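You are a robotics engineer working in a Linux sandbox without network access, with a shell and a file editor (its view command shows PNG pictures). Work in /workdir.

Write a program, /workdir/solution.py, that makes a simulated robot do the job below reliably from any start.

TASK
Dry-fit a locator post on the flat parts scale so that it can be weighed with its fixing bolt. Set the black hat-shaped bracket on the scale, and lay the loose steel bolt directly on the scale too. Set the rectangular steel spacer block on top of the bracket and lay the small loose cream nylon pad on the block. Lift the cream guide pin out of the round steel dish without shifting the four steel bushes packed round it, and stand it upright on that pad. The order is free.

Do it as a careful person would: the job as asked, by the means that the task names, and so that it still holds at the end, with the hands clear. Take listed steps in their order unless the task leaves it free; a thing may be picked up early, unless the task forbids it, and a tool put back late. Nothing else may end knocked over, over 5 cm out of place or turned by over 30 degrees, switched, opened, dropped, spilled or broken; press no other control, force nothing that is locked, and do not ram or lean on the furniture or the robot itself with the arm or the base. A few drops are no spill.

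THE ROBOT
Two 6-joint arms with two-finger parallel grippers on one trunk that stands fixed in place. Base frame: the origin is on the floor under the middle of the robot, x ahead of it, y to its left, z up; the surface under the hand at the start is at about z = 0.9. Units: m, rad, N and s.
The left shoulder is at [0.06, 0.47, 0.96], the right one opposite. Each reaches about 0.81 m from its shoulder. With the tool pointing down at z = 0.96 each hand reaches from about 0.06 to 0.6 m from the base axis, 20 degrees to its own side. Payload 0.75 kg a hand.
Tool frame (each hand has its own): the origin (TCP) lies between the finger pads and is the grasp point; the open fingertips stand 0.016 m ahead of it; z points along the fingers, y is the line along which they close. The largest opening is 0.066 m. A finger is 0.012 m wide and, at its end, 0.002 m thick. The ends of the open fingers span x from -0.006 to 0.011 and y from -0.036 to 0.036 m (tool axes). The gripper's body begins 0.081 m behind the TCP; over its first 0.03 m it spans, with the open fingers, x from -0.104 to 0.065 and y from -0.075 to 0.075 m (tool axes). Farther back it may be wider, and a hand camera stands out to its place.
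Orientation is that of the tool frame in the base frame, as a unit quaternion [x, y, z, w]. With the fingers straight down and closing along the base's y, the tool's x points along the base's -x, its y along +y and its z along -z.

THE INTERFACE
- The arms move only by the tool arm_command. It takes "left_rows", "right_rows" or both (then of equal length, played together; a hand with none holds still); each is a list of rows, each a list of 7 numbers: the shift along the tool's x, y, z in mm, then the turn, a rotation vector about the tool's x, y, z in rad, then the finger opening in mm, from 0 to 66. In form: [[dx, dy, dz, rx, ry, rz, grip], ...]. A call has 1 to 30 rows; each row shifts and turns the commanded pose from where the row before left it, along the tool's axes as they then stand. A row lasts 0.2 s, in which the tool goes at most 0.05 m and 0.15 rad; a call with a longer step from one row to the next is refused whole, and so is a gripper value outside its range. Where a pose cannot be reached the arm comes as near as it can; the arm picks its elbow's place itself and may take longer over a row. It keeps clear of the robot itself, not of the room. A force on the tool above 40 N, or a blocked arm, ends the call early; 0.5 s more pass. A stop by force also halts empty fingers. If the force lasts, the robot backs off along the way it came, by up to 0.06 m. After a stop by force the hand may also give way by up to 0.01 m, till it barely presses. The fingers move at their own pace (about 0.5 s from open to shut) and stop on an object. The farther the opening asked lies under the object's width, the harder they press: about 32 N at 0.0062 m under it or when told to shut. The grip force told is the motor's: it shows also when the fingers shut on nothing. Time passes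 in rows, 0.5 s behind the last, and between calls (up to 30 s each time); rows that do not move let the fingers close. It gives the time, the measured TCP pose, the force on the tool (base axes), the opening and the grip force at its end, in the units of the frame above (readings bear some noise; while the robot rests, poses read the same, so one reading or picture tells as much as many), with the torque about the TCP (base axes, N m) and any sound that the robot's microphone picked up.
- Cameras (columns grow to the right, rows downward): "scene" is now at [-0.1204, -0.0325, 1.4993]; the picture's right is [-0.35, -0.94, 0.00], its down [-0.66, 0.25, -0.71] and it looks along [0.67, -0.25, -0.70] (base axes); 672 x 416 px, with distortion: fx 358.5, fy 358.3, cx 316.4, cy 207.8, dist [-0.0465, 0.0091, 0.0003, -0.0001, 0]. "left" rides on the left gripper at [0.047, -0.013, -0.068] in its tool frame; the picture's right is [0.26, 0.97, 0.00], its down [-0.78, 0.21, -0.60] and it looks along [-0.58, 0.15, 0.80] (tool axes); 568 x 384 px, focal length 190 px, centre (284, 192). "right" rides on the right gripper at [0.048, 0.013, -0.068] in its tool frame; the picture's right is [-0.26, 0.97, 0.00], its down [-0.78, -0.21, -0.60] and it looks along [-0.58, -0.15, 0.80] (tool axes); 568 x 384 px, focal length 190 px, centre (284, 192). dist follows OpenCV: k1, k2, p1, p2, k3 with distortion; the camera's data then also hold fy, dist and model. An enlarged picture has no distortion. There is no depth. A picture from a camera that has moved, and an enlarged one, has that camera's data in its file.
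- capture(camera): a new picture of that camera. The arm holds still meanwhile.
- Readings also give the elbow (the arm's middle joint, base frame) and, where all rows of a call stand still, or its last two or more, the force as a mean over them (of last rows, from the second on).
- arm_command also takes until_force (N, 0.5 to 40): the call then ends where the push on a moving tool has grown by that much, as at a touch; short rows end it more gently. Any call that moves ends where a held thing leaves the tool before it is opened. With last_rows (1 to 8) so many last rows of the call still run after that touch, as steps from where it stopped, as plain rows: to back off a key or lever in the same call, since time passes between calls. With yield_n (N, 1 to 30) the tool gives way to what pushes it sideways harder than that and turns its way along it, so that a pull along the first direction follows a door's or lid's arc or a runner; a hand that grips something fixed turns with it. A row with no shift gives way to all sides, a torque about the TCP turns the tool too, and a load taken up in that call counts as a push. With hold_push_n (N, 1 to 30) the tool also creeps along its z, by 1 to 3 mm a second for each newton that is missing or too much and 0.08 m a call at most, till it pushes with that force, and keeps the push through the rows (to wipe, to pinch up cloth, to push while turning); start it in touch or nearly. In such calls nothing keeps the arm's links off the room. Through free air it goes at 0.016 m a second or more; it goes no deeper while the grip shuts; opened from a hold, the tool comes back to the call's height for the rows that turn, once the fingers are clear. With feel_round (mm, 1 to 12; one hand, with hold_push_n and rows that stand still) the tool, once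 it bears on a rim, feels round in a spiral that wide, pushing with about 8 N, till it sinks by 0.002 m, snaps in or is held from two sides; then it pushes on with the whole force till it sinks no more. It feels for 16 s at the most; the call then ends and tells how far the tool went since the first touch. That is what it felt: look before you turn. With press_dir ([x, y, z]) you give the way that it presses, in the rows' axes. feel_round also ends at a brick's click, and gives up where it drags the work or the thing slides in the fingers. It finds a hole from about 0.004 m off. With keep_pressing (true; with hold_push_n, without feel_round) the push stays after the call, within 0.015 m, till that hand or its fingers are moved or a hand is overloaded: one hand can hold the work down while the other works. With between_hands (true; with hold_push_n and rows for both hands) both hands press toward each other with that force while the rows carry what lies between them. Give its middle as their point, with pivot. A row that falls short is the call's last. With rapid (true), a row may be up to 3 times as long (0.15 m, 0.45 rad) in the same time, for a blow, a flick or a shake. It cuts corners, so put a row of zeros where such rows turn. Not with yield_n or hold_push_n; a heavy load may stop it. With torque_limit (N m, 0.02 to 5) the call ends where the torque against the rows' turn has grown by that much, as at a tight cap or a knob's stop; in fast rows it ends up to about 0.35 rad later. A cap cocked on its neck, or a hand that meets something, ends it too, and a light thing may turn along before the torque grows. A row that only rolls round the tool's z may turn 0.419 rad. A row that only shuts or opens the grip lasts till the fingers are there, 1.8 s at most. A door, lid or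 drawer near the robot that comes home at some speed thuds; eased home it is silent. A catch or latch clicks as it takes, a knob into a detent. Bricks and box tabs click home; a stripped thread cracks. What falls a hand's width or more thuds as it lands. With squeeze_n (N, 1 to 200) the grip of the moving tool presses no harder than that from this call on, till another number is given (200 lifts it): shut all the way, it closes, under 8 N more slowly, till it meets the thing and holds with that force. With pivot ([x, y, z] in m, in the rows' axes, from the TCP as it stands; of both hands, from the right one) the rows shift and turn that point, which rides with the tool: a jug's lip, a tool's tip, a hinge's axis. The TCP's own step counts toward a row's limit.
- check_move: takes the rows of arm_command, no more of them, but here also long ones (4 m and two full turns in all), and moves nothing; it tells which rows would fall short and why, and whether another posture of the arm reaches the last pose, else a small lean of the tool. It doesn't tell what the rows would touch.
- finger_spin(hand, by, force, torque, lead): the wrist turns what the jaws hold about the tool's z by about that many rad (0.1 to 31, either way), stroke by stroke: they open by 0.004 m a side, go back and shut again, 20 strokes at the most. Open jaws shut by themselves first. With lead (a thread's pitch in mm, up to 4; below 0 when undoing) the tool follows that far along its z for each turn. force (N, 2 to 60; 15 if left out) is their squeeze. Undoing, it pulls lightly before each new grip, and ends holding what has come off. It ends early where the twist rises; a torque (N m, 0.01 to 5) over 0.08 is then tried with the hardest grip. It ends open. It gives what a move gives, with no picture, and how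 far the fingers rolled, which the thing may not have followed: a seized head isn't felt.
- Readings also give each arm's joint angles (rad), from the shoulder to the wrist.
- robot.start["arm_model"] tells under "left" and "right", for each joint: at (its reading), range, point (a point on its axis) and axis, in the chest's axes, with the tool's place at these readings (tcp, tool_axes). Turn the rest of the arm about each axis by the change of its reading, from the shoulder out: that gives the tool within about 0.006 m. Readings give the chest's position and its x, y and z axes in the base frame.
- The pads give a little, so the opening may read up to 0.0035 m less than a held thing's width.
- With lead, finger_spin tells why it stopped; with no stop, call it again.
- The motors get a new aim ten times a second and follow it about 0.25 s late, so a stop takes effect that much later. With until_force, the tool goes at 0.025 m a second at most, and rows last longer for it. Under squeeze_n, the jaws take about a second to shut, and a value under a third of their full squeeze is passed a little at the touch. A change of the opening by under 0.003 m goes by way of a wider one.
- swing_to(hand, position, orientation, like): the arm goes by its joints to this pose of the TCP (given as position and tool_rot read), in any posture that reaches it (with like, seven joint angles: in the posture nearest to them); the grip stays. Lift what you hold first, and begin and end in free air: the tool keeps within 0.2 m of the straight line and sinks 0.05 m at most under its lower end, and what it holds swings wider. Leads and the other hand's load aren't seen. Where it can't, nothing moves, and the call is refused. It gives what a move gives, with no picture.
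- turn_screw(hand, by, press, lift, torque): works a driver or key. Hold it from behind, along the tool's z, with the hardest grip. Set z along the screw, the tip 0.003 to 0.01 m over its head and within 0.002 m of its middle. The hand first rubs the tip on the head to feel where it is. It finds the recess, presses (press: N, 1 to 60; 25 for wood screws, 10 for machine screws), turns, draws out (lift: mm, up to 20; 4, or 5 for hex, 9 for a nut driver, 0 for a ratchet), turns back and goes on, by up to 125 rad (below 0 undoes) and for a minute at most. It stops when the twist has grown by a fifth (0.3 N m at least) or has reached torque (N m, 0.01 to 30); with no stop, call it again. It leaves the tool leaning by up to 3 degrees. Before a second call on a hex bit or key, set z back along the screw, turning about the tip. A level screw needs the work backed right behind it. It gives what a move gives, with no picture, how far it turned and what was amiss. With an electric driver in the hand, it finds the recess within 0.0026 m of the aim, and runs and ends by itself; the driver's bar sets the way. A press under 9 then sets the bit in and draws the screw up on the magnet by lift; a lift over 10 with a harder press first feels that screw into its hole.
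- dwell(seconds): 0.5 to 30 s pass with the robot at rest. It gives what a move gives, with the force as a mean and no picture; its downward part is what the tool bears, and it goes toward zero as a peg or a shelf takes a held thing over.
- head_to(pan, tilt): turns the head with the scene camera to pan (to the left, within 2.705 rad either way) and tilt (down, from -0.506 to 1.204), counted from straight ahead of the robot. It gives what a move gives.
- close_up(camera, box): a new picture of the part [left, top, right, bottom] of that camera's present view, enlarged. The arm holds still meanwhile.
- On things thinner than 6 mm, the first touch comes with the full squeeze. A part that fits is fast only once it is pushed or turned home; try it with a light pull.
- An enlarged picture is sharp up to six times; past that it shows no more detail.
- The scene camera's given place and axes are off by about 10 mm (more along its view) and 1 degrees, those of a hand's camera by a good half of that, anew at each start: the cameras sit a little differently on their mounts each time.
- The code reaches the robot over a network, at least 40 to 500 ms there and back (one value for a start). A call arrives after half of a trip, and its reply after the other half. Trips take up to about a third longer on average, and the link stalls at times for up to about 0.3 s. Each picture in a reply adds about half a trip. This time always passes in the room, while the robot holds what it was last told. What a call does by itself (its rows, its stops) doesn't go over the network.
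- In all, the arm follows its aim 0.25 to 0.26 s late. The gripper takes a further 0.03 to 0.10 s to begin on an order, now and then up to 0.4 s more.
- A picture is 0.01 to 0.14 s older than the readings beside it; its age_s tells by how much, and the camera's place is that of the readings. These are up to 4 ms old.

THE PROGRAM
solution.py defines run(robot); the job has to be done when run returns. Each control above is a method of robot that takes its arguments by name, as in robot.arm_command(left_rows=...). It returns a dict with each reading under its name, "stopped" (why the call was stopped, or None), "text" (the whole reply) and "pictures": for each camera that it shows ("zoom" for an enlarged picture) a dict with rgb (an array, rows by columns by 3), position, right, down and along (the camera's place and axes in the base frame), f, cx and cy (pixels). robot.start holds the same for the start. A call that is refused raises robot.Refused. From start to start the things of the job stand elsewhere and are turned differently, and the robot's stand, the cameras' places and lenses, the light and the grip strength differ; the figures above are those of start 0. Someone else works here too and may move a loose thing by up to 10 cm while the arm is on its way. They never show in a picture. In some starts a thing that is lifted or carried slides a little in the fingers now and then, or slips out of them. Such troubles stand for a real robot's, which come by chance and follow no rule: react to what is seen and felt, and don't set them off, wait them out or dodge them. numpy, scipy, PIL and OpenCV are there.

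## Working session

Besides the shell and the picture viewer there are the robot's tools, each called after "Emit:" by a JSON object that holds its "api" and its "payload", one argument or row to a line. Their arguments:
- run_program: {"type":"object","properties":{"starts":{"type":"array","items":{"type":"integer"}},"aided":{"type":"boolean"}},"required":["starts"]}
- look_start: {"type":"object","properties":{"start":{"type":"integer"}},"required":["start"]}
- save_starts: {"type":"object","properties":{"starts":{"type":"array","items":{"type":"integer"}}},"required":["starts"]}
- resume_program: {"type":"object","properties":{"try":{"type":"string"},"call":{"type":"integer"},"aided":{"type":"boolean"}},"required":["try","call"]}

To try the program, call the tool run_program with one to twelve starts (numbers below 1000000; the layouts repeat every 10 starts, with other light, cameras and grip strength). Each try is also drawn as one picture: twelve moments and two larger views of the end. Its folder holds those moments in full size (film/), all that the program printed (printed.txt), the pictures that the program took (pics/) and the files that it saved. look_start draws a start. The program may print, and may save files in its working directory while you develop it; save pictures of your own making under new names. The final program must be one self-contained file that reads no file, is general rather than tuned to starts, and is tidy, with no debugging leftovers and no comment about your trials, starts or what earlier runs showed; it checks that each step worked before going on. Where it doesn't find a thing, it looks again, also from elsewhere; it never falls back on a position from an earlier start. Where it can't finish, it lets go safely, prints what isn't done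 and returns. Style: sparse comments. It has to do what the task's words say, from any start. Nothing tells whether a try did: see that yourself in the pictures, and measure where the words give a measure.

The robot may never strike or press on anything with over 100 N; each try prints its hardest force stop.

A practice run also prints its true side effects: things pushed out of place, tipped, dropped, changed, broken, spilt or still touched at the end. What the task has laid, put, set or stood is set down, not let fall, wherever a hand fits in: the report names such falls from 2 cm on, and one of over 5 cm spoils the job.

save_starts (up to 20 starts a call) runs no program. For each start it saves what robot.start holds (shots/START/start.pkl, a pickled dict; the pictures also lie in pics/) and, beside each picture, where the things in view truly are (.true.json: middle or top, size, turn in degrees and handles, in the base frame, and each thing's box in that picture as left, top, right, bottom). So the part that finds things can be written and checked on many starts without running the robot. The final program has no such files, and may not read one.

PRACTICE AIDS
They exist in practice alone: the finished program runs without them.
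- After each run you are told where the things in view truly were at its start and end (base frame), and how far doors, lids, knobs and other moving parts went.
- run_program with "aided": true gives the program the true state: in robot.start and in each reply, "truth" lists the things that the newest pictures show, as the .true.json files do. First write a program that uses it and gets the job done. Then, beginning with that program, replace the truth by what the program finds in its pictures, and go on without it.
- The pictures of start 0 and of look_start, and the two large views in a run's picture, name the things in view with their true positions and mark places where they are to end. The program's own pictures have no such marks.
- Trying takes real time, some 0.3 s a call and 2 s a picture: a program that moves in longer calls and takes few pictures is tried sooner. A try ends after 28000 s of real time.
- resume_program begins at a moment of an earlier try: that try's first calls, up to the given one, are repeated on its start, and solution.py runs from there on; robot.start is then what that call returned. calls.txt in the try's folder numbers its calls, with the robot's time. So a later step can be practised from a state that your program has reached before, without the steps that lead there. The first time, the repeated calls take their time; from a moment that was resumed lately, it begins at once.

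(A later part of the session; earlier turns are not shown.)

Emit:
{"api": "run_program", "payload": {
  "starts": [4],
  "aided": true
}}

```text
start 4: the program ran to its end; ended at 17 s after 21 calls; force stops 0; side effects: none; picture: runs/002_start4/film.png
truly, at the start (base frame, m): black hat bracket middle [0.545, -0.284, 0.911], turned -129.0 degrees; parts scale pan top [0.421, -0.05, 0.918], turned 90.0 degrees; bolt middle [0.315, -0.381, 0.909], turned 112.0 degrees; low steel spacer block middle [0.396, -0.254, 0.908], turned -86.0 degrees; spare nylon rest pad middle [0.546, -0.185, 0.907], turned -179.0 degrees; nylon guide pin middle [0.449, 0.15, 0.969], turned 90.0 degrees; steel spacer bush middle [0.449, 0.188, 0.929], turned 90.0 degrees; steel spacer bush middle [0.449, 0.112, 0.929], turned 90.0 degrees; steel spacer bush middle [0.411, 0.15, 0.929], turned 90.0 degrees; steel spacer bush middle [0.487, 0.15, 0.929], turned 90.0 degrees; parts scale middle [0.439, -0.05, 0.909], turned 90.0 degrees; measuring jug middle [0.44, -0.58, 0.972], turned 120.0 degrees; steel parts dish middle [0.449, 0.15, 0.921], turned 90.0 degrees; parts scale tare button middle [0.525, 0.005, 0.919], slid to -0.0 (shut 0.0, open 0.002)
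truly, at the end (base frame, m): black hat bracket middle [0.545, -0.284, 0.911], turned -129.0 degrees; parts scale pan top [0.421, -0.05, 0.918], turned 90.0 degrees; bolt middle [0.315, -0.381, 0.909], turned 112.0 degrees; low steel spacer block middle [0.396, -0.254, 0.908], turned -86.0 degrees; spare nylon rest pad middle [0.546, -0.185, 0.907], turned -179.0 degrees; nylon guide pin middle [0.449, 0.15, 0.969], turned 90.0 degrees; steel spacer bush middle [0.449, 0.188, 0.929], turned 90.0 degrees; steel spacer bush middle [0.449, 0.112, 0.929], turned 90.0 degrees; steel spacer bush middle [0.411, 0.15, 0.929], turned 90.0 degrees; steel spacer bush middle [0.487, 0.15, 0.929], turned 90.0 degrees; parts scale middle [0.439, -0.05, 0.909], turned 90.0 degrees; parts scale tare button middle [0.525, 0.005, 0.919], slid to -0.0 (shut 0.0, open 0.002); measuring jug middle [0.44, -0.58, 0.972], turned 120.0 degrees; steel parts dish middle [0.449, 0.15, 0.921], turned 90.0 degrees
truly, parts that move: parts scale tare button slides from 0 (shut) to 2 (open) mm: -0 at the start, -0 to -0 on the way, -0 at the end
, 1.0]]
head pan, tilt: [-0.202, 0.799]
{'stopped': None, 'text': 'right hand would fall short: row 1 (row 1: joint 5 at its end (1 is at the shoulder); short by 0.271 m and 0.0 rad; no clear posture reaches the last pose from here)', 'right hand would fall short': 'row 1 (row 1: joint 5 at its end (1 is at the shoulder); short by 0.271 m and 0.0 rad; no clear posture reaches the last pose from here)', 'truth': [{'name': 'black hat bracket', 'centre': [0.545, -0.284, 0.911], 'size': [0.09, 0.044, 0.022], 'yaw': -129.0, 'tilt': 0, 'foot_top_z': [0.9, 0.922]}, {'name': 'parts scale pan', 'top': [0.421, -0.05, 0.918], 'size': [0.146, 0.14], 'yaw': 90.0},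 {'name': 'bolt', 'centre': [0.315, -0.381, 0.909], 'size': [0.058, 0.02, 0.017], 'yaw': 112.0, 'tilt': 0, 'foot_top_z': [0.9, 0.917]}, {'name': 'low steel spacer block', 'centre': [0.396, -0.254, 0.908], 'size': [0.04, 0.03, 0.016], 'yaw': -86.0, 'tilt': 0, 'foot_top_z': [0.9, 0.916]}, {'name': 'spare nylon rest pad', 'centre': [0.546, -0.185, 0.907], 'size': [0.046, 0.06, 0.014], 'yaw': -179.0, 'tilt': 0, 'foot_top_z': [0.9, 0.914]}, {'name': 'nylon guide pin', 'centre': [0.449, 0.15, 0.969], 'size': [0.036, 0.036, 0.11], 'yaw': 90.0, 'tilt': 0, 'foot_top_z': [0.914, 1.024]}, {'name': 'steel spacer bush', 'centre': [0.449, 0.188, 0.929], 'size': [0.032, 0.032, 0.03], 'yaw': 90.0, 'tilt': 0, 'foot_top_z': [0.914, 0.944]}, {'name': 'steel spacer bush', 'centre': [0.449, 0.112, 0.929], 'size': [0.032, 0.032, 0.03], 'yaw': 90.0, 'tilt': 0, 'foot_top_z': [0.914, 0.944]}, {'name': 'steel spacer bush', 'centre': [0.411, 0.15, 0.929], 'size': [0.032, 0.032, 0.03], 'yaw': 90.0, 'tilt': 0, 'foot_top_z': [0.914, 0.944]}, {'name': 'steel spacer bush', 'centre': [0.487, 0.15, 0.929], 'size': [0.032, 0.032, 0.03], 'yaw': 90.0, 'tilt': 0, 'foot_top_z': [0.914, 0.944]}, {'name': 'parts scale', 'centre': [0.439, -0.05, 0.909], 'size': [0.17, 0.22, 0.018], 'yaw': 90.0, 'tilt': 0, 'foot_top_z': [0.9, 0.918]}, {'name': 'parts scale tare button', 'centre': [0.525, 0.005, 0.919], 'handles': [[0.525, 0.005, 0.921]], 'moves': 'slides', 'axis': [0.0, 0.0, -1.0], 'now': -0.0, 'shut_open': [0.0, 0.002]}, {'name': 'measuring jug', 'centre': [0.44, -0.58, 0.972], 'size': [0.173, 0.12, 0.145], 'yaw': 120.0, 'tilt': 0, 'foot_top_z': [0.9, 1.045], 'handles': [[0.4, -0.51, 0.98]]}, {'name': 'steel parts dish', 'centre': [0.449, 0.15, 0.921], 'size': [0.15, 0.146, 0.042], 'yaw': 90.0, 'tilt': 0, 'foot_top_z':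 [0.9, 0.942]}], 'pictures': {}}
```

```bash
cd /workdir; ls runs/002_start4 runs/002_start4/pics; grep -v "'name'" runs/002_start4/printed.txt | cut -c1-420 | grep -v "^left_\|^right_\|^chest"; cat runs/002_start4/calls.txt | cut -c1-150 | head -12
```

```text
runs/002_start4:
calls.txt
film
film.png
log.pkl
pics
printed.txt
solution.py

runs/002_start4/pics:
000_left.json
000_left.png
000_right.json
000_right.png
000_scene.json
000_scene.png
002_scene.json
002_scene.png
023_right.json
023_right.png
dict_keys(['stopped', 'text', 't', 'left_position', 'left_tool_rot', 'left_ft_force', 'left_ft_torque', 'left_opening', 'left_finger_force', 'left_joint angles', 'left_elbow', 'right_position', 'right_tool_rot', 'right_ft_force', 'right_ft_torque', 'right_opening', 'right_finger_force', 'right_joint angles', 'right_elbow', 'chest position', 'chest axes', 'head pan, tilt', 'truth', 'pictures', 'arm_model'])
t: 1.4
head pan, tilt: [-0.202, 0.799] dict_keys([])
taken
[0, 0, 0, 0, 0, 0, 66] 1 2.2 [0.3231, -0.2664, 1.1074] [0.0, 1.0, -0.003, -0.003] [0.3, -0.3, 2.5] [0.66, -0.073, 0.0, 1.499, -0.002, 1.724, 0.658] 0.0659 None []
[0, 0, 20, 0, 0, 0, 66] 3 3.4 [0.3249, -0.2653, 1.0473] [0.001, 1.0, -0.004, -0.003] [7.1, 6.5, 6.4] [0.66, -0.073, 0.0, 1.698, -0.002, 1.529, 0.66] 0.0659 None []
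[0, 0, 0, 0, 0, 0, 66] 3 4.6 [0.3248, -0.2655, 1.0466] [0.001, 1.0, -0.004, -0.004] [7.4, 6.0, 5.3] [0.66, -0.073, 0.0, 1.702, -0.002, 1.525, 0.66] 0.0659 None []
[0, 0, 0, 0, 0, 0, 66] 3 5.8 [0.3247, -0.2656, 1.0464] [0.001, 1.0, -0.004, -0.004] [6.8, 4.9, 4.4] [0.66, -0.073, 0.0, 1.702, -0.002, 1.525, 0.66] 0.0659 None []
[0, 0, -20, 0, 0, 0, 66] 3 6.9 [0.3229, -0.2669, 1.1042] [0.001, 1.0, -0.004, -0.003] [-5.6, -3.7, -8.4] [0.66, -0.073, 0.0, 1.51, -0.002, 1.717, 0.658] 0.0659 None []
[-20, 0, 0, 0, 0, 0, 66] 3 8.1 [0.38, -0.267, 1.1083] [0.0, 1.0, -0.001, 0.001] [-12.5, -7.5, -10.5] [0.565, 0.082, 0.0, 1.307, -0.002, 1.752, 0.565] 0.0659 None []
[2, 0, 0, 0, 0, 0, 66] 1 8.9 [0.3809, -0.2668, 1.1082] [0.0, 1.0, -0.001, 0.001] [-4.6, -2.8, -3.4] [0.565, 0.086, 0.0, 1.304, -0.002, 1.754, 0.565] 0.0659 None []
[2, 0, 0, 0, 0, 0, 66] 1 9.6 [0.3802, -0.2661, 1.1084] [0.001, 1.0, -0.002, 0.0] [0.5, -0.2, 0.5] [0.569, 0.086, 0.0, 1.304, -0.002, 1.754, 0.569] 0.0659 None []
[2, 0, 0, 0, 0, 0, 66] 1 10.4 [0.3794, -0.2661, 1.1073] [0.001, 1.0, -0.003, -0.002] [7.6, 4.7, 6.8] [0.569, 0.086, 0.0, 1.307, -0.002, 1.754, 0.569] 0.0659 None []
[2, 0, 0, 0, 0, 0, 66] 1 11.2 [0.3777, -0.2665, 1.1042] [0.001, 1.0, -0.005, -0.006] [11.7, 6.5, 7.6] [0.571, 0.086, 0.0, 1.318, -0.002, 1.754, 0.571] 0.0659 None []
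[0, 2, 0, 0, 0, 0, 66] 1 11.9 [0.3768, -0.2651, 1.1041] [0.0, 1.0, -0.005, -0.006] [3.5, 0.5, 1.2] [0.576, 0.086, 0.0, 1.318, -0.002, 1.754, 0.574] 0.0659 None []
[0, 2, 0, 0, 0, 0, 66] 1 12.7 [0.3759, -0.2635, 1.1041] [0.0, 1.0, -0.005, -0.006] [-3.7, -3.2, -5.1] [0.579, 0.086, 0.0, 1.318, -0.002, 1.754, 0.579] 0.0659 None []
[0, 2, 0, 0, 0, 0, 66] 1 13.5 [0.3753, -0.262, 1.1047] [0.0, 1.0, -0.004, -0.005] [-8.1, -6.9, -7.7] [0.585, 0.086, 0.0, 1.316, -0.002, 1.754, 0.583] 0.0659 None []
[0, 0, -2, 0, 0, 0, 66] 1 14.3 [0.3753, -0.2613, 1.1066] [0.0, 1.0, -0.004, -0.004] [-7.7, -6.6, -9.1] [0.586, 0.086, 0.0, 1.311, -0.002, 1.758, 0.585] 0.0659 None []
[0, 0, -2, 0, 0, 0, 66] 1 15.0 [0.3751, -0.2613, 1.1083] [0.0, 1.0, -0.004, -0.004] [-8.5, -6.6, -10.9] [0.586, 0.086, 0.0, 1.306, -0.002, 1.763, 0.585] 0.0659 None []
[0, 0, -2, 0, 0, 0, 66] 1 15.8 [0.3748, -0.2615, 1.1118] [0.0, 1.0, -0.003, -0.003] [-8.4, -7.2, -9.5] [0.586, 0.086, 0.0, 1.292, -0.002, 1.773, 0.585] 0.0659 None []
[0, 0, 0, 0, 0, 0, 0] 1 17.0 [0.3739, -0.2611, 1.1131] [-0.001, 1.0, -0.002, -0.004] [-8.1, -3.9, -4.5] [0.586, 0.086, 0.0, 1.288, 0.002, 1.778, 0.585] 0.0 None []
t: 17.0
right joints allow a turn about the tool's z of: [2.443, -3.491]
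head pan, tilt: [-0.202, 0.799]
1 1.4 s head_to
2 1.4 s capture
3 2.2 s arm_command
4 3.4 s arm_command
5 4.6 s arm_command
6 5.8 s arm_command
7 6.9 s arm_command
8 8.1 s arm_command
9 8.9 s arm_command
10 9.6 s arm_command
11 10.4 s arm_command
12 11.2 s arm_command
```

```bash
cd /workdir; mkdir -p dev; cat > dev/lib0.py <<'EOF'
import numpy as np, pickle, cv2
from scipy.spatial.transform import Rotation as Rot
def proj(p,X):
    X=np.atleast_2d(X)-p['position']
    R=np.array([p['right'],p['down'],p['along']]); c=X@R.T
    x,y=c[:,0]/c[:,2],c[:,1]/c[:,2]
    if 'dist' in p:
        k1,k2,p1,p2,k3=p['dist']; r2=x*x+y*y; k=1+k1*r2+k2*r2*r2+k3*r2**3
        x,y=x*k+2*p1*x*y+p2*(r2+2*x*x),y*k+p1*(r2+2*y*y)+2*p2*x*y
    return np.c_[p['f']*x+p['cx'],p.get('fy',p['f'])*y+p['cy']]
def Rdown(yaw=0,pitch=0,roll=0):
    return (Rot.from_euler('z',yaw)*Rot.from_euler('y',-pitch)*Rot.from_euler('x',roll)*Rot.from_euler('y',np.pi)).as_matrix()
class Bot:
    def __init__(s,robot):
        s.r=robot; s.last=robot.start; s.log=[('start',{},robot.start)]
        s.cmd={h:s.pose(h) for h in('left','right')}; s.grip={'left':66,'right':66}
    def call(s,name,**k):
        r=getattr(s.r,name)(**k)
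        if 'left_position' in r: s.last=r
        s.log.append((name,k,dict(r,_last={a:b for a,b in s.last.items() if a not in('pictures','arm_model','truth','_last')})))
        return r
    def pose(s,h):
        return np.array(s.last[h+'_position']),Rot.from_quat(s.last[h+'_tool_rot']).as_matrix()
    def move(s,h,p,R=None,step=0.03,grip=None,**k):
        p0,R0=s.cmd[h]; p=np.array(p,float)
        if R is None:R=R0
        if grip is not None:s.grip[h]=grip
        rv=Rot.from_matrix(R0.T@R).as_rotvec()
        n=int(max(1,np.ceil(np.linalg.norm(p-p0)/step),np.ceil(np.linalg.norm(rv)/0.12)))
        rows=[];Rc=R0
        for i in range(n):
            rows.append([*(Rc.T@(p-p0)/n*1000),*(rv/n),s.grip[h]]); Rc=Rc@Rot.from_rotvec(rv/n).as_matrix()
        for i in range(0,n,30):
            r=s.call('arm_command',**{h+'_rows':[[float(v) for v in q] for q in rows[i:i+30]]},**k)
        s.cmd[h]=(p,R)
        if r['stopped']: print('STOP',r['stopped']); s.cmd[h]=s.pose(h)
        return r
    def save(s): pickle.dump(s.log,open('log.pkl','wb'))
EOF
cat > dev/e1.py <<'EOF'
def run(robot):
    b=Bot(robot)
    T={t['name']:t for t in robot.start['truth']}
    b.move('right',[0.2,-0.45,1.2])
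    b.call('head_to',pan=-0.2,tilt=0.8)
    r=b.call('capture',camera='scene'); cam=r['pictures']['scene']
    for n in ('black hat bracket','bolt','low steel spacer block','spare nylon rest pad','steel parts dish','parts scale'):
        cx,cy=proj(cam,T[n]['centre'])[0]; w=56 if 'parts' not in n else 70
        r=b.call('close_up',camera='scene',box=[int(cx-w),int(cy-w*.62),int(cx+w),int(cy+w*.62)])
        p=r['pictures']['zoom']; print(n,r['text'],{k:(v.shape if k=='rgb' else v) for k,v in p.items()})
    for n in ('black hat bracket','bolt','low steel spacer block','spare nylon rest pad'):
        c=np.array(T[n]['centre'])
        b.move('right',c+[0,0,0.12],Rdown(0.3,0.2))
        r=b.move('right',c+[0,0,0.04]);print(r['text'])
        r=b.call('capture',camera='right'); cam=r['pictures']['right']
        cx,cy=proj(cam,c)[0]; w=100
        r=b.call('close_up',camera='right',box=[int(cx-w),int(cy-w*.68),int(cx+w),int(cy+w*.68)])
        p=r['pictures']['zoom']; print(n,r['text'],{k:(v.shape if k=='rgb' else v) for k,v in p.items()})
        b.move('right',c+[0,0,0.12])
    b.move('right',[0.3,-0.3,1.15])
    c=np.array(T['nylon guide pin']['centre'])
    b.move('left',c+[-0.05,0.05,0.15],Rdown(-0.7,0.4))
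    b.move('left',c+[-0.02,0.02,0.1])
    r=b.call('capture',camera='left'); cam=r['pictures']['left']
    cx,cy=proj(cam,c)[0]; w=100
    r=b.call('close_up',camera='left',box=[int(cx-w),int(cy-w*.68),int(cx+w),int(cy+w*.68)])
    b.save()
EOF
cat dev/lib0.py dev/e1.py > solution.py
```

```text
(no output)
```

Emit:
{"api": "run_program", "payload": {
  "starts": [4],
  "aided": true
}}

```text
start 4: the program ran to its end; ended at 31 s after 34 calls; force stops 0; side effects: none; picture: runs/003_start4/film.png
truly, at the start (base frame, m): black hat bracket middle [0.545, -0.284, 0.911], turned -129.0 degrees; parts scale pan top [0.421, -0.05, 0.918], turned 90.0 degrees; bolt middle [0.315, -0.381, 0.909], turned 112.0 degrees; low steel spacer block middle [0.396, -0.254, 0.908], turned -86.0 degrees; spare nylon rest pad middle [0.546, -0.185, 0.907], turned -179.0 degrees; nylon guide pin middle [0.449, 0.15, 0.969], turned 90.0 degrees; steel spacer bush middle [0.449, 0.188, 0.929], turned 90.0 degrees; steel spacer bush middle [0.449, 0.112, 0.929], turned 90.0 degrees; steel spacer bush middle [0.411, 0.15, 0.929], turned 90.0 degrees; steel spacer bush middle [0.487, 0.15, 0.929], turned 90.0 degrees; parts scale middle [0.439, -0.05, 0.909], turned 90.0 degrees; measuring jug middle [0.44, -0.58, 0.972], turned 120.0 degrees; steel parts dish middle [0.449, 0.15, 0.921], turned 90.0 degrees; parts scale tare button middle [0.525, 0.005, 0.919], slid to -0.0 (shut 0.0, open 0.002)
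truly, at the end (base frame, m): black hat bracket middle [0.63, -0.242, 0.911], turned -127.0 degrees; parts scale pan top [0.421, -0.05, 0.918], turned 90.0 degrees; bolt middle [0.315, -0.381, 0.909], turned 112.0 degrees; low steel spacer block middle [0.396, -0.254, 0.908], turned -86.0 degrees; spare nylon rest pad middle [0.546, -0.185, 0.907], turned -179.0 degrees; nylon guide pin middle [0.449, 0.15, 0.969], turned 90.0 degrees; steel spacer bush middle [0.449, 0.188, 0.929], turned 90.0 degrees; steel spacer bush middle [0.449, 0.112, 0.929], turned 90.0 degrees; steel spacer bush middle [0.411, 0.15, 0.929], turned 90.0 degrees; steel spacer bush middle [0.487, 0.15, 0.929], turned 90.0 degrees; steel parts dish middle [0.449, 0.15, 0.921], turned 90.0 degrees; parts scale tare button middle [0.525, 0.005, 0.919], slid to -0.0 (shut 0.0, open 0.002); parts scale middle [0.439, -0.05, 0.909], turned 90.0 degrees; measuring jug middle [0.44, -0.58, 0.972], turned 120.0 degrees
truly, parts that move: parts scale tare button slides from 0 (shut) to 2 (open) mm: -0 at the start, -0 to -0 on the way, -0 at the end
101]), 'right': array([-0.0459,  0.9972,  0.059 ]), 'down': array([ 0.6657, -0.0134,  0.7462]), 'along': array([ 0.7448,  0.0736, -0.6632]), 'f': 537.1, 'cx': 300.9, 'cy': 355.8, 'age_s': 0.022, 'rgb': (384, 568, 3)}
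t: 18.2
left_position: [0.397, 0.4702, 1.1032]
left_tool_rot: [0.001, 1.0, 0.0, -0.004]
left_ft_force: [-1.0, -0.9, -0.8]
left_ft_torque: [-0.03, -0.05, 0.03]
left_opening: 0.0659
left_finger_force: 0.0
left_joint angles: [-0.002, -0.059, 0.0, 1.497, 0.0, 1.714, -0.003]
left_elbow: [0.102, 0.4701, 1.263]
right_position: [0.3972, -0.2533, 0.9552]
right_tool_rot: [-0.149, 0.983, 0.018, 0.102]
right_ft_force: [2.1, 0.3, 6.3]
right_ft_torque: [-0.14, 0.32, -0.05]
right_opening: 0.0659
right_finger_force: 0.0
right_joint angles: [0.599, 0.068, 0.0, 1.859, -0.066, 1.016, 0.328]
right_elbow: [0.1261, -0.4249, 1.2551]
right joints allow a turn about the tool's z of: [2.618, -3.316]
chest position: [0.0001, 0.0001, 0.9599]
chest axes: [[1.0, 0.0, 0.0], [0.0, 1.0, 0.0], [0.0, 0.0, 1.0]]
head pan, tilt: [-0.199, 0.798]
low steel spacer block 2.82 times; it has an f, cx and cy of its own {'position': array([ 0.3355, -0.2593,  1.011 ]), 'right': array([-0.0448,  0.9973,  0.058 ]), 'down': array([ 0.6686, -0.0131,  0.7435]), 'along': array([ 0.7422,  0.0721, -0.6662]), 'f': 537.1, 'cx': 300.9, 'cy': 364.2, 'age_s': 0.02, 'rgb': (384, 568, 3)}
t: 22.6
left_position: [0.397, 0.4702, 1.1031]
left_tool_rot: [0.001, 1.0, 0.0, -0.004]
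left_ft_force: [2.4, 0.5, 2.1]
left_ft_torque: [-0.01, 0.03, -0.01]
left_opening: 0.0659
left_finger_force: 0.0
left_joint angles: [-0.002, -0.059, 0.0, 1.497, 0.0, 1.714, -0.003]
left_elbow: [0.102, 0.4701, 1.263]
right_position: [0.546, -0.1832, 0.9361]
right_tool_rot: [-0.15, 0.985, 0.011, 0.086]
right_ft_force: [18.8, 11.8, 3.8]
right_ft_torque: [-0.17, 0.27, -0.03]
right_opening: 0.0659
right_finger_force: 0.1
right_joint angles: [0.55, 0.668, 0.0, 0.99, -0.049, 1.319, 0.255]
right_elbow: [0.258, -0.3491, 1.159]
right joints allow a turn about the tool's z of: [2.793, -3.316]
chest position: [0.0001, 0.0001, 0.9599]
chest axes: [[1.0, 0.0, 0.0], [0.0, 1.0, 0.0], [0.0, 0.0, 1.0]]
head pan, tilt: [-0.199, 0.798]
spare nylon rest pad 2.82 times; it has an f, cx and cy of its own {'position': array([ 0.486 , -0.188 ,  0.9937]), 'right': array([-0.0452,  0.9982,  0.0394]), 'down': array([0.6922, 0.0029, 0.7217]), 'along': array([ 0.7203,  0.0599, -0.691 ]), 'f': 537.1, 'cx': 300.9, 'cy': 304.9, 'age_s': 0.019, 'rgb': (384, 568, 3)}
```

```bash
cd /workdir; ls runs/003_start4/pics | grep png | tr '\n' ' '; cat > dev/mont.py <<'EOF'
import sys,cv2,numpy as np
def mont(ims,cols,out,w=None):
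    ims=[cv2.imread(i) if isinstance(i,str) else i for i in ims]
    if w: ims=[cv2.resize(i,(w,int(i.shape[0]*w/i.shape[1])),interpolation=cv2.INTER_AREA if w<i.shape[1] else cv2.INTER_CUBIC) for i in ims]
    H=max(i.shape[0] for i in ims);W=max(i.shape[1] for i in ims)
    rows=(len(ims)+cols-1)//cols
    o=np.zeros((H*rows,W*cols,3),np.uint8)
    for k,i in enumerate(ims):
        if i.ndim==2:i=cv2.cvtColor(i,cv2.COLOR_GRAY2BGR)
        o[k//cols*H:k//cols*H+i.shape[0],k%cols*W:k%cols*W+i.shape[1]]=i
    cv2.imwrite(out,o)
if __name__=='__main__':
    mont(sys.argv[3:],int(sys.argv[2]),sys.argv[1])
EOF
cd runs/003_start4/pics; python3 /workdir/dev/mont.py /workdir/view/a.png 2 $(ls *zoom.png | head -6); python3 /workdir/dev/mont.py /workdir/view/b.png 2 $(ls *.png | tail -10); grep "times" ../printed.txt | cut -c1-400 | head -3
```

```text
000_left.png 000_right.png 000_scene.png 003_scene.png 004_zoom.png 005_zoom.png 006_zoom.png 007_zoom.png 008_zoom.png 009_zoom.png 013_right.png 014_zoom.png 018_right.png 020_zoom.png 024_right.png 025_zoom.png 030_right.png 031_zoom.png 037_left.png 038_zoom.png black hat bracket 5.96 times; it has an f, cx and cy of its own {'position': array([-0.1175, -0.0181,  1.4972]), 'right': array([-0.198 , -0.9802,  0.    ]), 'down': array([-0.7018,  0.1418, -0.6981]), 'along': array([ 0.6843, -0.1383, -0.716 ]), 'f': 2083.8, 'cx': 38.3, 'cy': 425.9, 'age_s': 0.035, 'rgb': (416, 672, 3)}
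bolt 5.88 times; it has an f, cx and cy of its own {'position': array([-0.1175, -0.0181,  1.4972]), 'right': array([-0.198 , -0.9802,  0.    ]), 'down': array([-0.7018,  0.1418, -0.6981]), 'along': array([ 0.6843, -0.1383, -0.716 ]), 'f': 2056.2, 'cx': -386.6, 'cy': 60.7, 'age_s': 0.021, 'rgb': (416, 672, 3)}
low steel spacer block 5.91 times; it has an f, cx and cy of its own {'position': array([-0.1175, -0.0181,  1.4972]), 'right': array([-0.198 , -0.9802,  0.    ]), 'down': array([-0.7018,  0.1418, -0.6981]), 'along': array([ 0.6843, -0.1383, -0.716 ]), 'f': 2064.3, 'cx': 5.7, 'cy': 165.1, 'age_s': 0.041, 'rgb': (416, 672, 3)}
```

View /workdir/view/a.png

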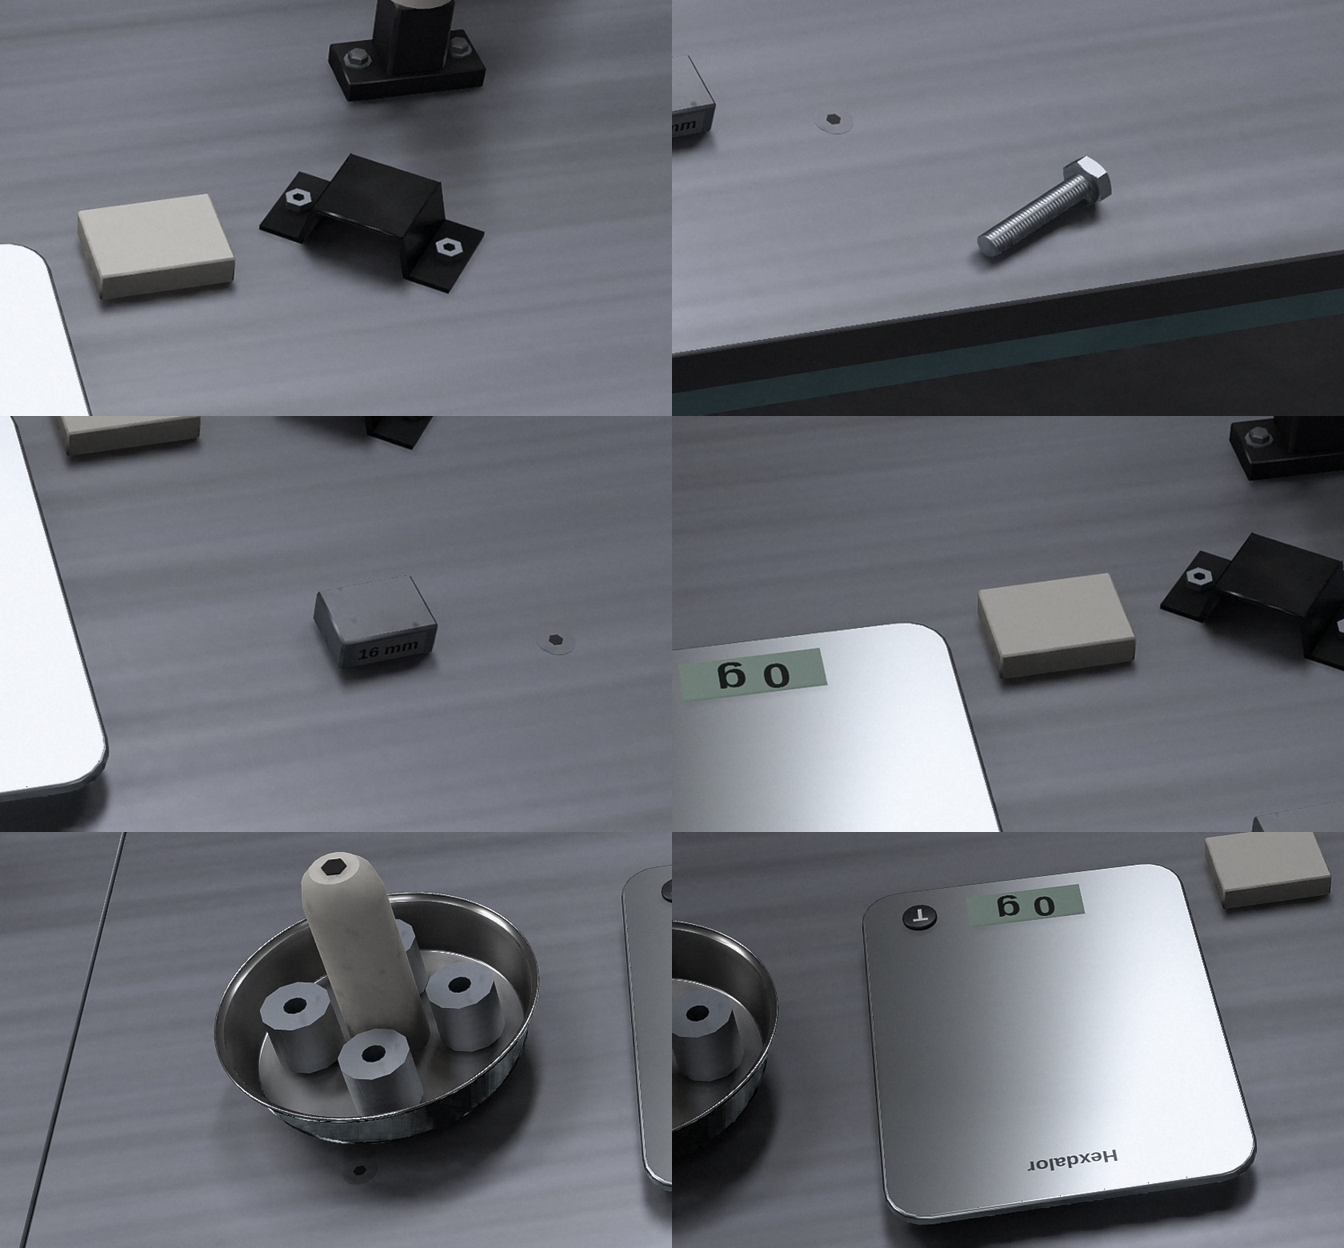

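View /workdir/view/b.png

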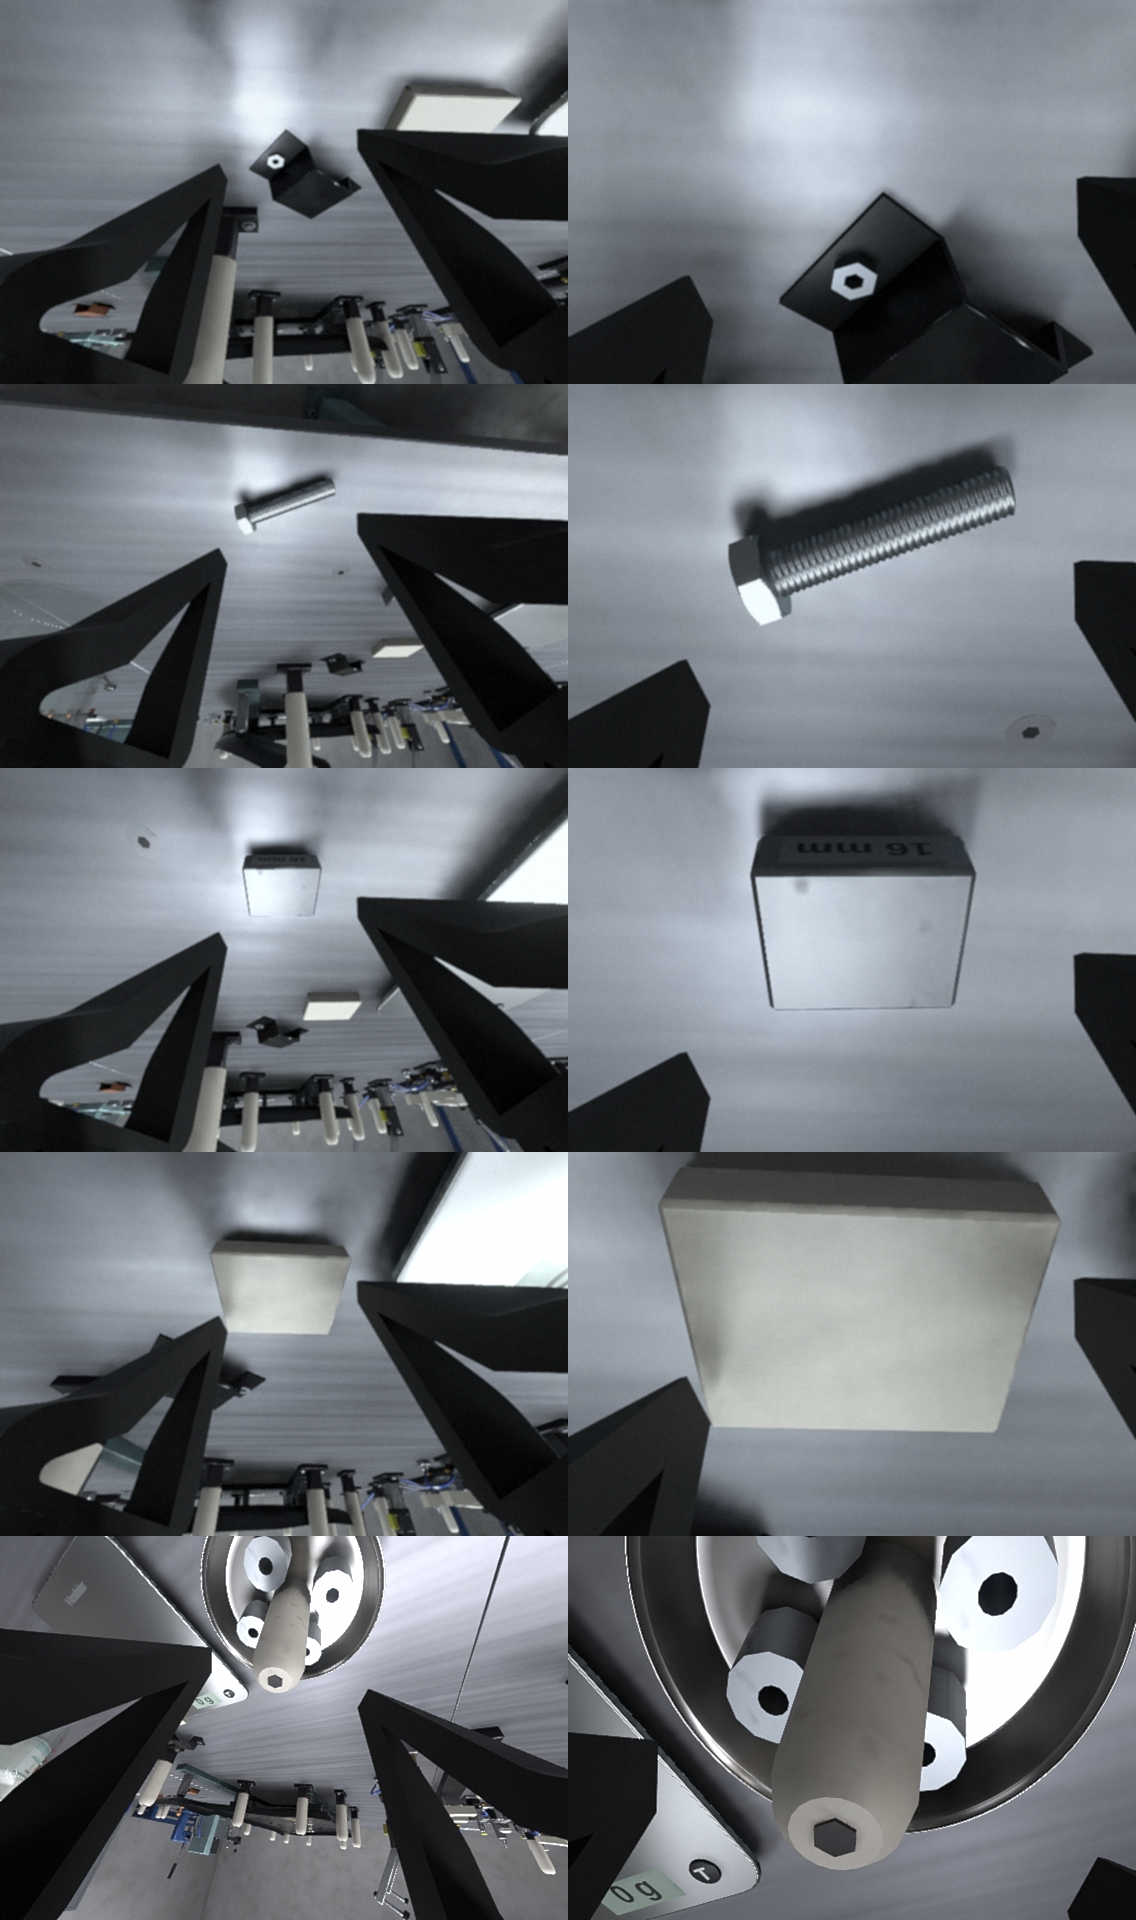

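```bash
cd /workdir; cat >> dev/lib0.py <<'EOF'
def ik(h,p,R):
    S=np.array([0.06,0.47 if h=='left' else -0.47,0.96]); W=np.array(p)-0.2*R[:,2]-S
    a=np.arctan2(W[1],W[0]); r=np.hypot(W[0],W[1]); d=np.linalg.norm(W)
    if d>0.605: return None
    L1,L2=0.3059,0.3
    e=np.arctan2(W[2],r); e1=e+np.arccos((L1*L1+d*d-L2*L2)/(2*L1*d)); e2=e-np.arccos((L2*L2+d*d-L1*L1)/(2*L2*d))
    F=(Rot.from_euler('z',a)*Rot.from_euler('y',-e2)).as_matrix()
    M=F.T@R@Rot.from_euler('y',np.pi/2).as_matrix().T
    q5,q6,q7=Rot.from_matrix(M).as_euler('XYX')
    return np.array([a,1.375-e1,e1-e2+0.196,q5,q6,q7]),d
def ok(h,p,R):
    k=ik(h,p,R)
    return k is not None and k[1]<0.595 and 0.35<k[0][4]<2.1 and abs(k[0][5])<2.8 and abs(k[0][3])<1.5
EOF
python3 - <<'EOF'
import sys; sys.path.insert(0,'/workdir/dev')
from lib0 import *
L=pickle.load(open('/workdir/runs/003_start4/log.pkl','rb'))
for n,k,r in L[::3]:
    if n=='arm_command':
        for h in('left','right'):
            print(h,r[h+'_joint angles'],np.round(ik(h,r[h+'_position'],Rot.from_quat(r[h+'_tool_rot']).as_matrix())[0],3))
EOF
cat > dev/e2.py <<'EOF'
def run(robot):
    b=Bot(robot)
    T={t['name']:t for t in robot.start['truth']}
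    rng=np.random.default_rng(int(robot.start['pictures']['scene']['f']*10))
    def park():
        b.move('right',[0.22,-0.55,1.2],Rdown(0))
        b.move('left',[0.22,0.55,1.2],Rdown(0))
    park()
    b.call('head_to',pan=-0.25,tilt=0.78)
    r=b.call('capture',camera='scene'); cam=r['pictures']['scene']
    T.update({t['name']:t for t in r['truth']})
    def zoom(c,w,camname='scene',cam=cam):
        H,W=cam['rgb'].shape[:2]
        cx,cy=proj(cam,c)[0]; hh=w*H/W
        cx=np.clip(cx,w,W-w); cy=np.clip(cy,hh,H-hh)
        return b.call('close_up',camera=camname,box=[int(cx-w),int(cy-hh),int(cx+w),int(cy+hh)])
    zoom([0.5,-0.3,0.9],cam['f']*0.42); zoom([0.46,0.05,0.92],cam['f']*0.3)
    for n in ('black hat bracket','bolt','low steel spacer block','spare nylon rest pad','nylon guide pin','parts scale'):
        zoom(T[n]['centre'],56 if 'scale' not in n else 70)
    sc=np.array(T['parts scale']['centre'])
    for h,N in(('right',16),('left',10)):
        n=0
        while n<N:
            if h=='right':
                p=np.array([sc[0]+rng.uniform(-.16,.08),sc[1]+rng.uniform(-.2,.04),rng.uniform(0.98,1.06)]); R=Rdown(rng.uniform(-.9,1.7),rng.uniform(-.1,.65),rng.uniform(-.1,.1))
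            else:
                p=np.array([sc[0]+rng.uniform(-.16,.03),sc[1]+rng.uniform(0,.25),rng.uniform(1.07,1.12)]); R=Rdown(rng.uniform(-1.3,-.2),rng.uniform(0,.8),rng.uniform(-.1,.1))
            if not ok(h,p,R): continue
            if n==0: b.move(h,[0.3,-0.3 if h=='right' else 0.3,1.15])
            b.move(h,p,R,grip=[66,66,45,30,10,0][n%6] ); n+=1
            b.call('capture',camera=h)
            if n%4==1: zoom(p+[0,0,0.08],110)
        b.move(h,[0.3,-0.3 if h=='right' else 0.3,1.15],Rdown(0),grip=66)
        park()
    b.save()
EOF
cat dev/lib0.py dev/e2.py > solution.py
```

```text
left [-0.002, -0.059, 0.0, 1.497, 0.002, 1.714, -0.003] [ 0.002 -0.059  1.497 -0.002  1.714  0.003]
right [0.344, -0.401, 0.0, 2.093, -0.005, 1.257, 0.044] [ 0.345 -0.402  2.093 -0.006  1.256  0.045]
left [-0.002, -0.059, 0.0, 1.497, 0.0, 1.714, -0.003] [ 1.000e-03 -6.000e-02  1.497e+00  0.000e+00  1.713e+00  3.000e-03]
right [0.599, 0.068, 0.0, 1.859, -0.066, 1.016, 0.328] [ 0.599  0.068  1.859 -0.066  1.016  0.327]
left [-0.002, -0.059, 0.0, 1.497, 0.0, 1.714, -0.003] [ 1.000e-03 -6.000e-02  1.497e+00  0.000e+00  1.713e+00  3.000e-03]
right [0.599, 0.038, 0.0, 1.688, -0.063, 1.255, 0.314] [ 0.599  0.038  1.687 -0.063  1.255  0.316]
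left [-0.002, -0.059, 0.0, 1.497, 0.0, 1.714, -0.003] [ 1.000e-03 -6.000e-02  1.497e+00  0.000e+00  1.714e+00  3.000e-03]
right [0.661, -0.286, 0.0, 1.592, -0.068, 1.655, 0.349] [ 0.663 -0.287  1.593 -0.07   1.654  0.352]
```

Emit:
{"api": "run_program", "payload": {
  "starts": [2,8,3],
  "aided": true
}}

```text
start 2: the program ran to its end; ended at 75 s after 79 calls; force stops 0; side effects: none; picture: runs/004_start2/film.png
truly, at the start (base frame, m): black hat bracket middle [0.453, -0.41, 0.911], turned -179.0 degrees; parts scale pan top [0.384, -0.05, 0.918], turned 90.0 degrees; bolt middle [0.312, -0.256, 0.909], turned -89.0 degrees; low steel spacer block middle [0.396, -0.21, 0.908], turned -120.0 degrees; spare nylon rest pad middle [0.534, -0.285, 0.907], turned 110.0 degrees; nylon guide pin middle [0.412, 0.15, 0.969], turned 90.0 degrees; steel spacer bush middle [0.412, 0.188, 0.929], turned 90.0 degrees; steel spacer bush middle [0.412, 0.112, 0.929], turned 90.0 degrees; steel spacer bush middle [0.374, 0.15, 0.929], turned 90.0 degrees; steel spacer bush middle [0.45, 0.15, 0.929], turned 90.0 degrees; measuring jug middle [0.44, -0.58, 0.972], turned 120.0 degrees; parts scale middle [0.402, -0.05, 0.909], turned 90.0 degrees; steel parts dish middle [0.412, 0.15, 0.921], turned 90.0 degrees; parts scale tare button middle [0.488, 0.005, 0.919], slid to -0.0 (shut 0.0, open 0.002)
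truly, at the end (base frame, m): black hat bracket middle [0.453, -0.41, 0.911], turned -179.0 degrees; parts scale pan top [0.384, -0.05, 0.918], turned 90.0 degrees; bolt middle [0.312, -0.256, 0.909], turned -89.0 degrees; low steel spacer block middle [0.396, -0.21, 0.908], turned -120.0 degrees; spare nylon rest pad middle [0.534, -0.285, 0.907], turned 110.0 degrees; nylon guide pin middle [0.412, 0.15, 0.969], turned 90.0 degrees; steel spacer bush middle [0.412, 0.188, 0.929], turned 90.0 degrees; steel spacer bush middle [0.412, 0.112, 0.929], turned 90.0 degrees; steel spacer bush middle [0.374, 0.15, 0.929], turned 90.0 degrees; steel spacer bush middle [0.45, 0.15, 0.929], turned 90.0 degrees; measuring jug middle [0.44, -0.58, 0.972], turned 120.0 degrees; lid middle [0.46, -0.85, 1.16], turned 110.0 degrees; deionised water jug middle [0.46, -0.85, 1.034], turned 110.0 degrees
truly, parts that move: parts scale tare button slides from 0 (shut) to 2 (open) mm: -0 at the start, -0 to -0 on the way, -0 at the end

start 8: the program ran to its end; ended at 108 s after 79 calls; force stops 0; side effects: none; picture: runs/004_start8/film.png
truly, at the start (base frame, m): black hat bracket middle [0.5, -0.203, 0.911], turned 107.0 degrees; parts scale pan top [0.455, -0.05, 0.918], turned 90.0 degrees; bolt middle [0.317, -0.327, 0.909], turned 26.0 degrees; low steel spacer block middle [0.45, -0.344, 0.908], turned -16.0 degrees; spare nylon rest pad middle [0.631, -0.252, 0.907], turned -20.0 degrees; nylon guide pin middle [0.483, 0.15, 0.969], turned 90.0 degrees; steel spacer bush middle [0.483, 0.188, 0.929], turned 90.0 degrees; steel spacer bush middle [0.483, 0.112, 0.929], turned 90.0 degrees; steel spacer bush middle [0.445, 0.15, 0.929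], turned 90.0 degrees; steel spacer bush middle [0.521, 0.15, 0.929], turned 90.0 degrees; parts scale middle [0.473, -0.05, 0.909], turned 90.0 degrees; parts scale tare button middle [0.559, 0.005, 0.919], slid to -0.0 (shut 0.0, open 0.002); steel parts dish middle [0.483, 0.15, 0.921], turned 90.0 degrees; measuring jug middle [0.44, -0.58, 0.972], turned 120.0 degrees
truly, at the end (base frame, m): black hat bracket middle [0.5, -0.203, 0.911], turned 107.0 degrees; parts scale pan top [0.455, -0.05, 0.918], turned 90.0 degrees; bolt middle [0.317, -0.327, 0.909], turned 26.0 degrees; low steel spacer block middle [0.45, -0.344, 0.908], turned -16.0 degrees; spare nylon rest pad middle [0.631, -0.252, 0.907], turned -20.0 degrees; nylon guide pin middle [0.483, 0.15, 0.969], turned 90.0 degrees; steel spacer bush middle [0.483, 0.188, 0.929], turned 90.0 degrees; steel spacer bush middle [0.483, 0.112, 0.929], turned 90.0 degrees; steel spacer bush middle [0.445, 0.15, 0.929], turned 90.0 degrees; steel spacer bush middle [0.521, 0.15, 0.929], turned 90.0 degrees; measuring jug middle [0.44, -0.58, 0.972], turned 120.0 degrees; lid middle [0.46, -0.85, 1.16], turned 110.0 degrees; deionised water jug middle [0.46, -0.85, 1.034], turned 110.0 degrees
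truly, parts that move: parts scale tare button slides from 0 (shut) to 2 (open) mm: -0 at the start, -0 to -0 on the way, -0 at the end

start 3: the program ran to its end; ended at 106 s after 79 calls; force stops 0; side effects: none; picture: runs/004_start3/film.png
truly, at the start (base frame, m): black hat bracket middle [0.551, -0.357, 0.911], turned -1.0 degrees; parts scale pan top [0.492, -0.115, 0.918], turned 90.0 degrees; bolt middle [0.346, -0.339, 0.909], turned -104.0 degrees; low steel spacer block middle [0.49, -0.253, 0.908], turned 166.0 degrees; spare nylon rest pad middle [0.611, -0.266, 0.907], turned 167.0 degrees; nylon guide pin middle [0.52, 0.085, 0.969], turned 90.0 degrees; steel spacer bush middle [0.52, 0.123, 0.929], turned 90.0 degrees; steel spacer bush middle [0.52, 0.047, 0.929], turned 90.0 degrees; steel spacer bush middle [0.482, 0.085, 0.929], turned 90.0 degrees; measuring jug middle [0.44, -0.53, 0.972], turned 120.0 degrees; parts scale middle [0.51, -0.115, 0.909], turned 90.0 degrees
truly, at the end (base frame, m): black hat bracket middle [0.551, -0.357, 0.911], turned -1.0 degrees; parts scale pan top [0.492, -0.115, 0.918], turned 90.0 degrees; bolt middle [0.346, -0.339, 0.909], turned -104.0 degrees; low steel spacer block middle [0.49, -0.253, 0.908], turned 166.0 degrees; spare nylon rest pad middle [0.611, -0.266, 0.907], turned 167.0 degrees; nylon guide pin middle [0.52, 0.085, 0.969], turned 90.0 degrees; steel spacer bush middle [0.52, 0.123, 0.929], turned 90.0 degrees; steel spacer bush middle [0.52, 0.047, 0.929], turned 90.0 degrees; steel spacer bush middle [0.482, 0.085, 0.929], turned 90.0 degrees; steel spacer bush middle [0.558, 0.085, 0.929], turned 90.0 degrees; measuring jug middle [0.44, -0.53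, 0.972], turned 120.0 degrees; lid middle [0.46, -0.8, 1.16], turned 110.0 degrees; deionised water jug middle [0.46, -0.8, 1.034], turned 110.0 degrees
truly, parts that move: parts scale tare button slides from 0 (shut) to 2 (open) mm: -0 at the start, -0 to -0 on the way, -0 at the end
```

```bash
cd /workdir/runs/004_start8/pics; ls *.png | tr '\n' ' '; python3 /workdir/dev/mont.py /workdir/view/a.png 2 $(ls *zoom.png | head -2) $(ls *zoom.png | tail -7 | head -6)
```

```text
000_left.png 000_right.png 000_scene.png 005_scene.png 006_zoom.png 007_zoom.png 008_zoom.png 009_zoom.png 010_zoom.png 011_zoom.png 012_zoom.png 013_zoom.png 017_right.png 018_zoom.png 021_right.png 023_right.png 026_right.png 028_right.png 029_zoom.png 032_right.png 034_right.png 037_right.png 039_right.png 040_zoom.png 043_right.png 045_right.png 048_right.png 050_right.png 051_zoom.png 054_right.png 056_right.png 059_right.png 067_left.png 068_zoom.png 071_left.png 073_left.png 075_left.png 078_left.png 079_zoom.png 082_left.png 084_left.png 087_left.png 089_left.png 090_zoom.png 093_left.png 
```

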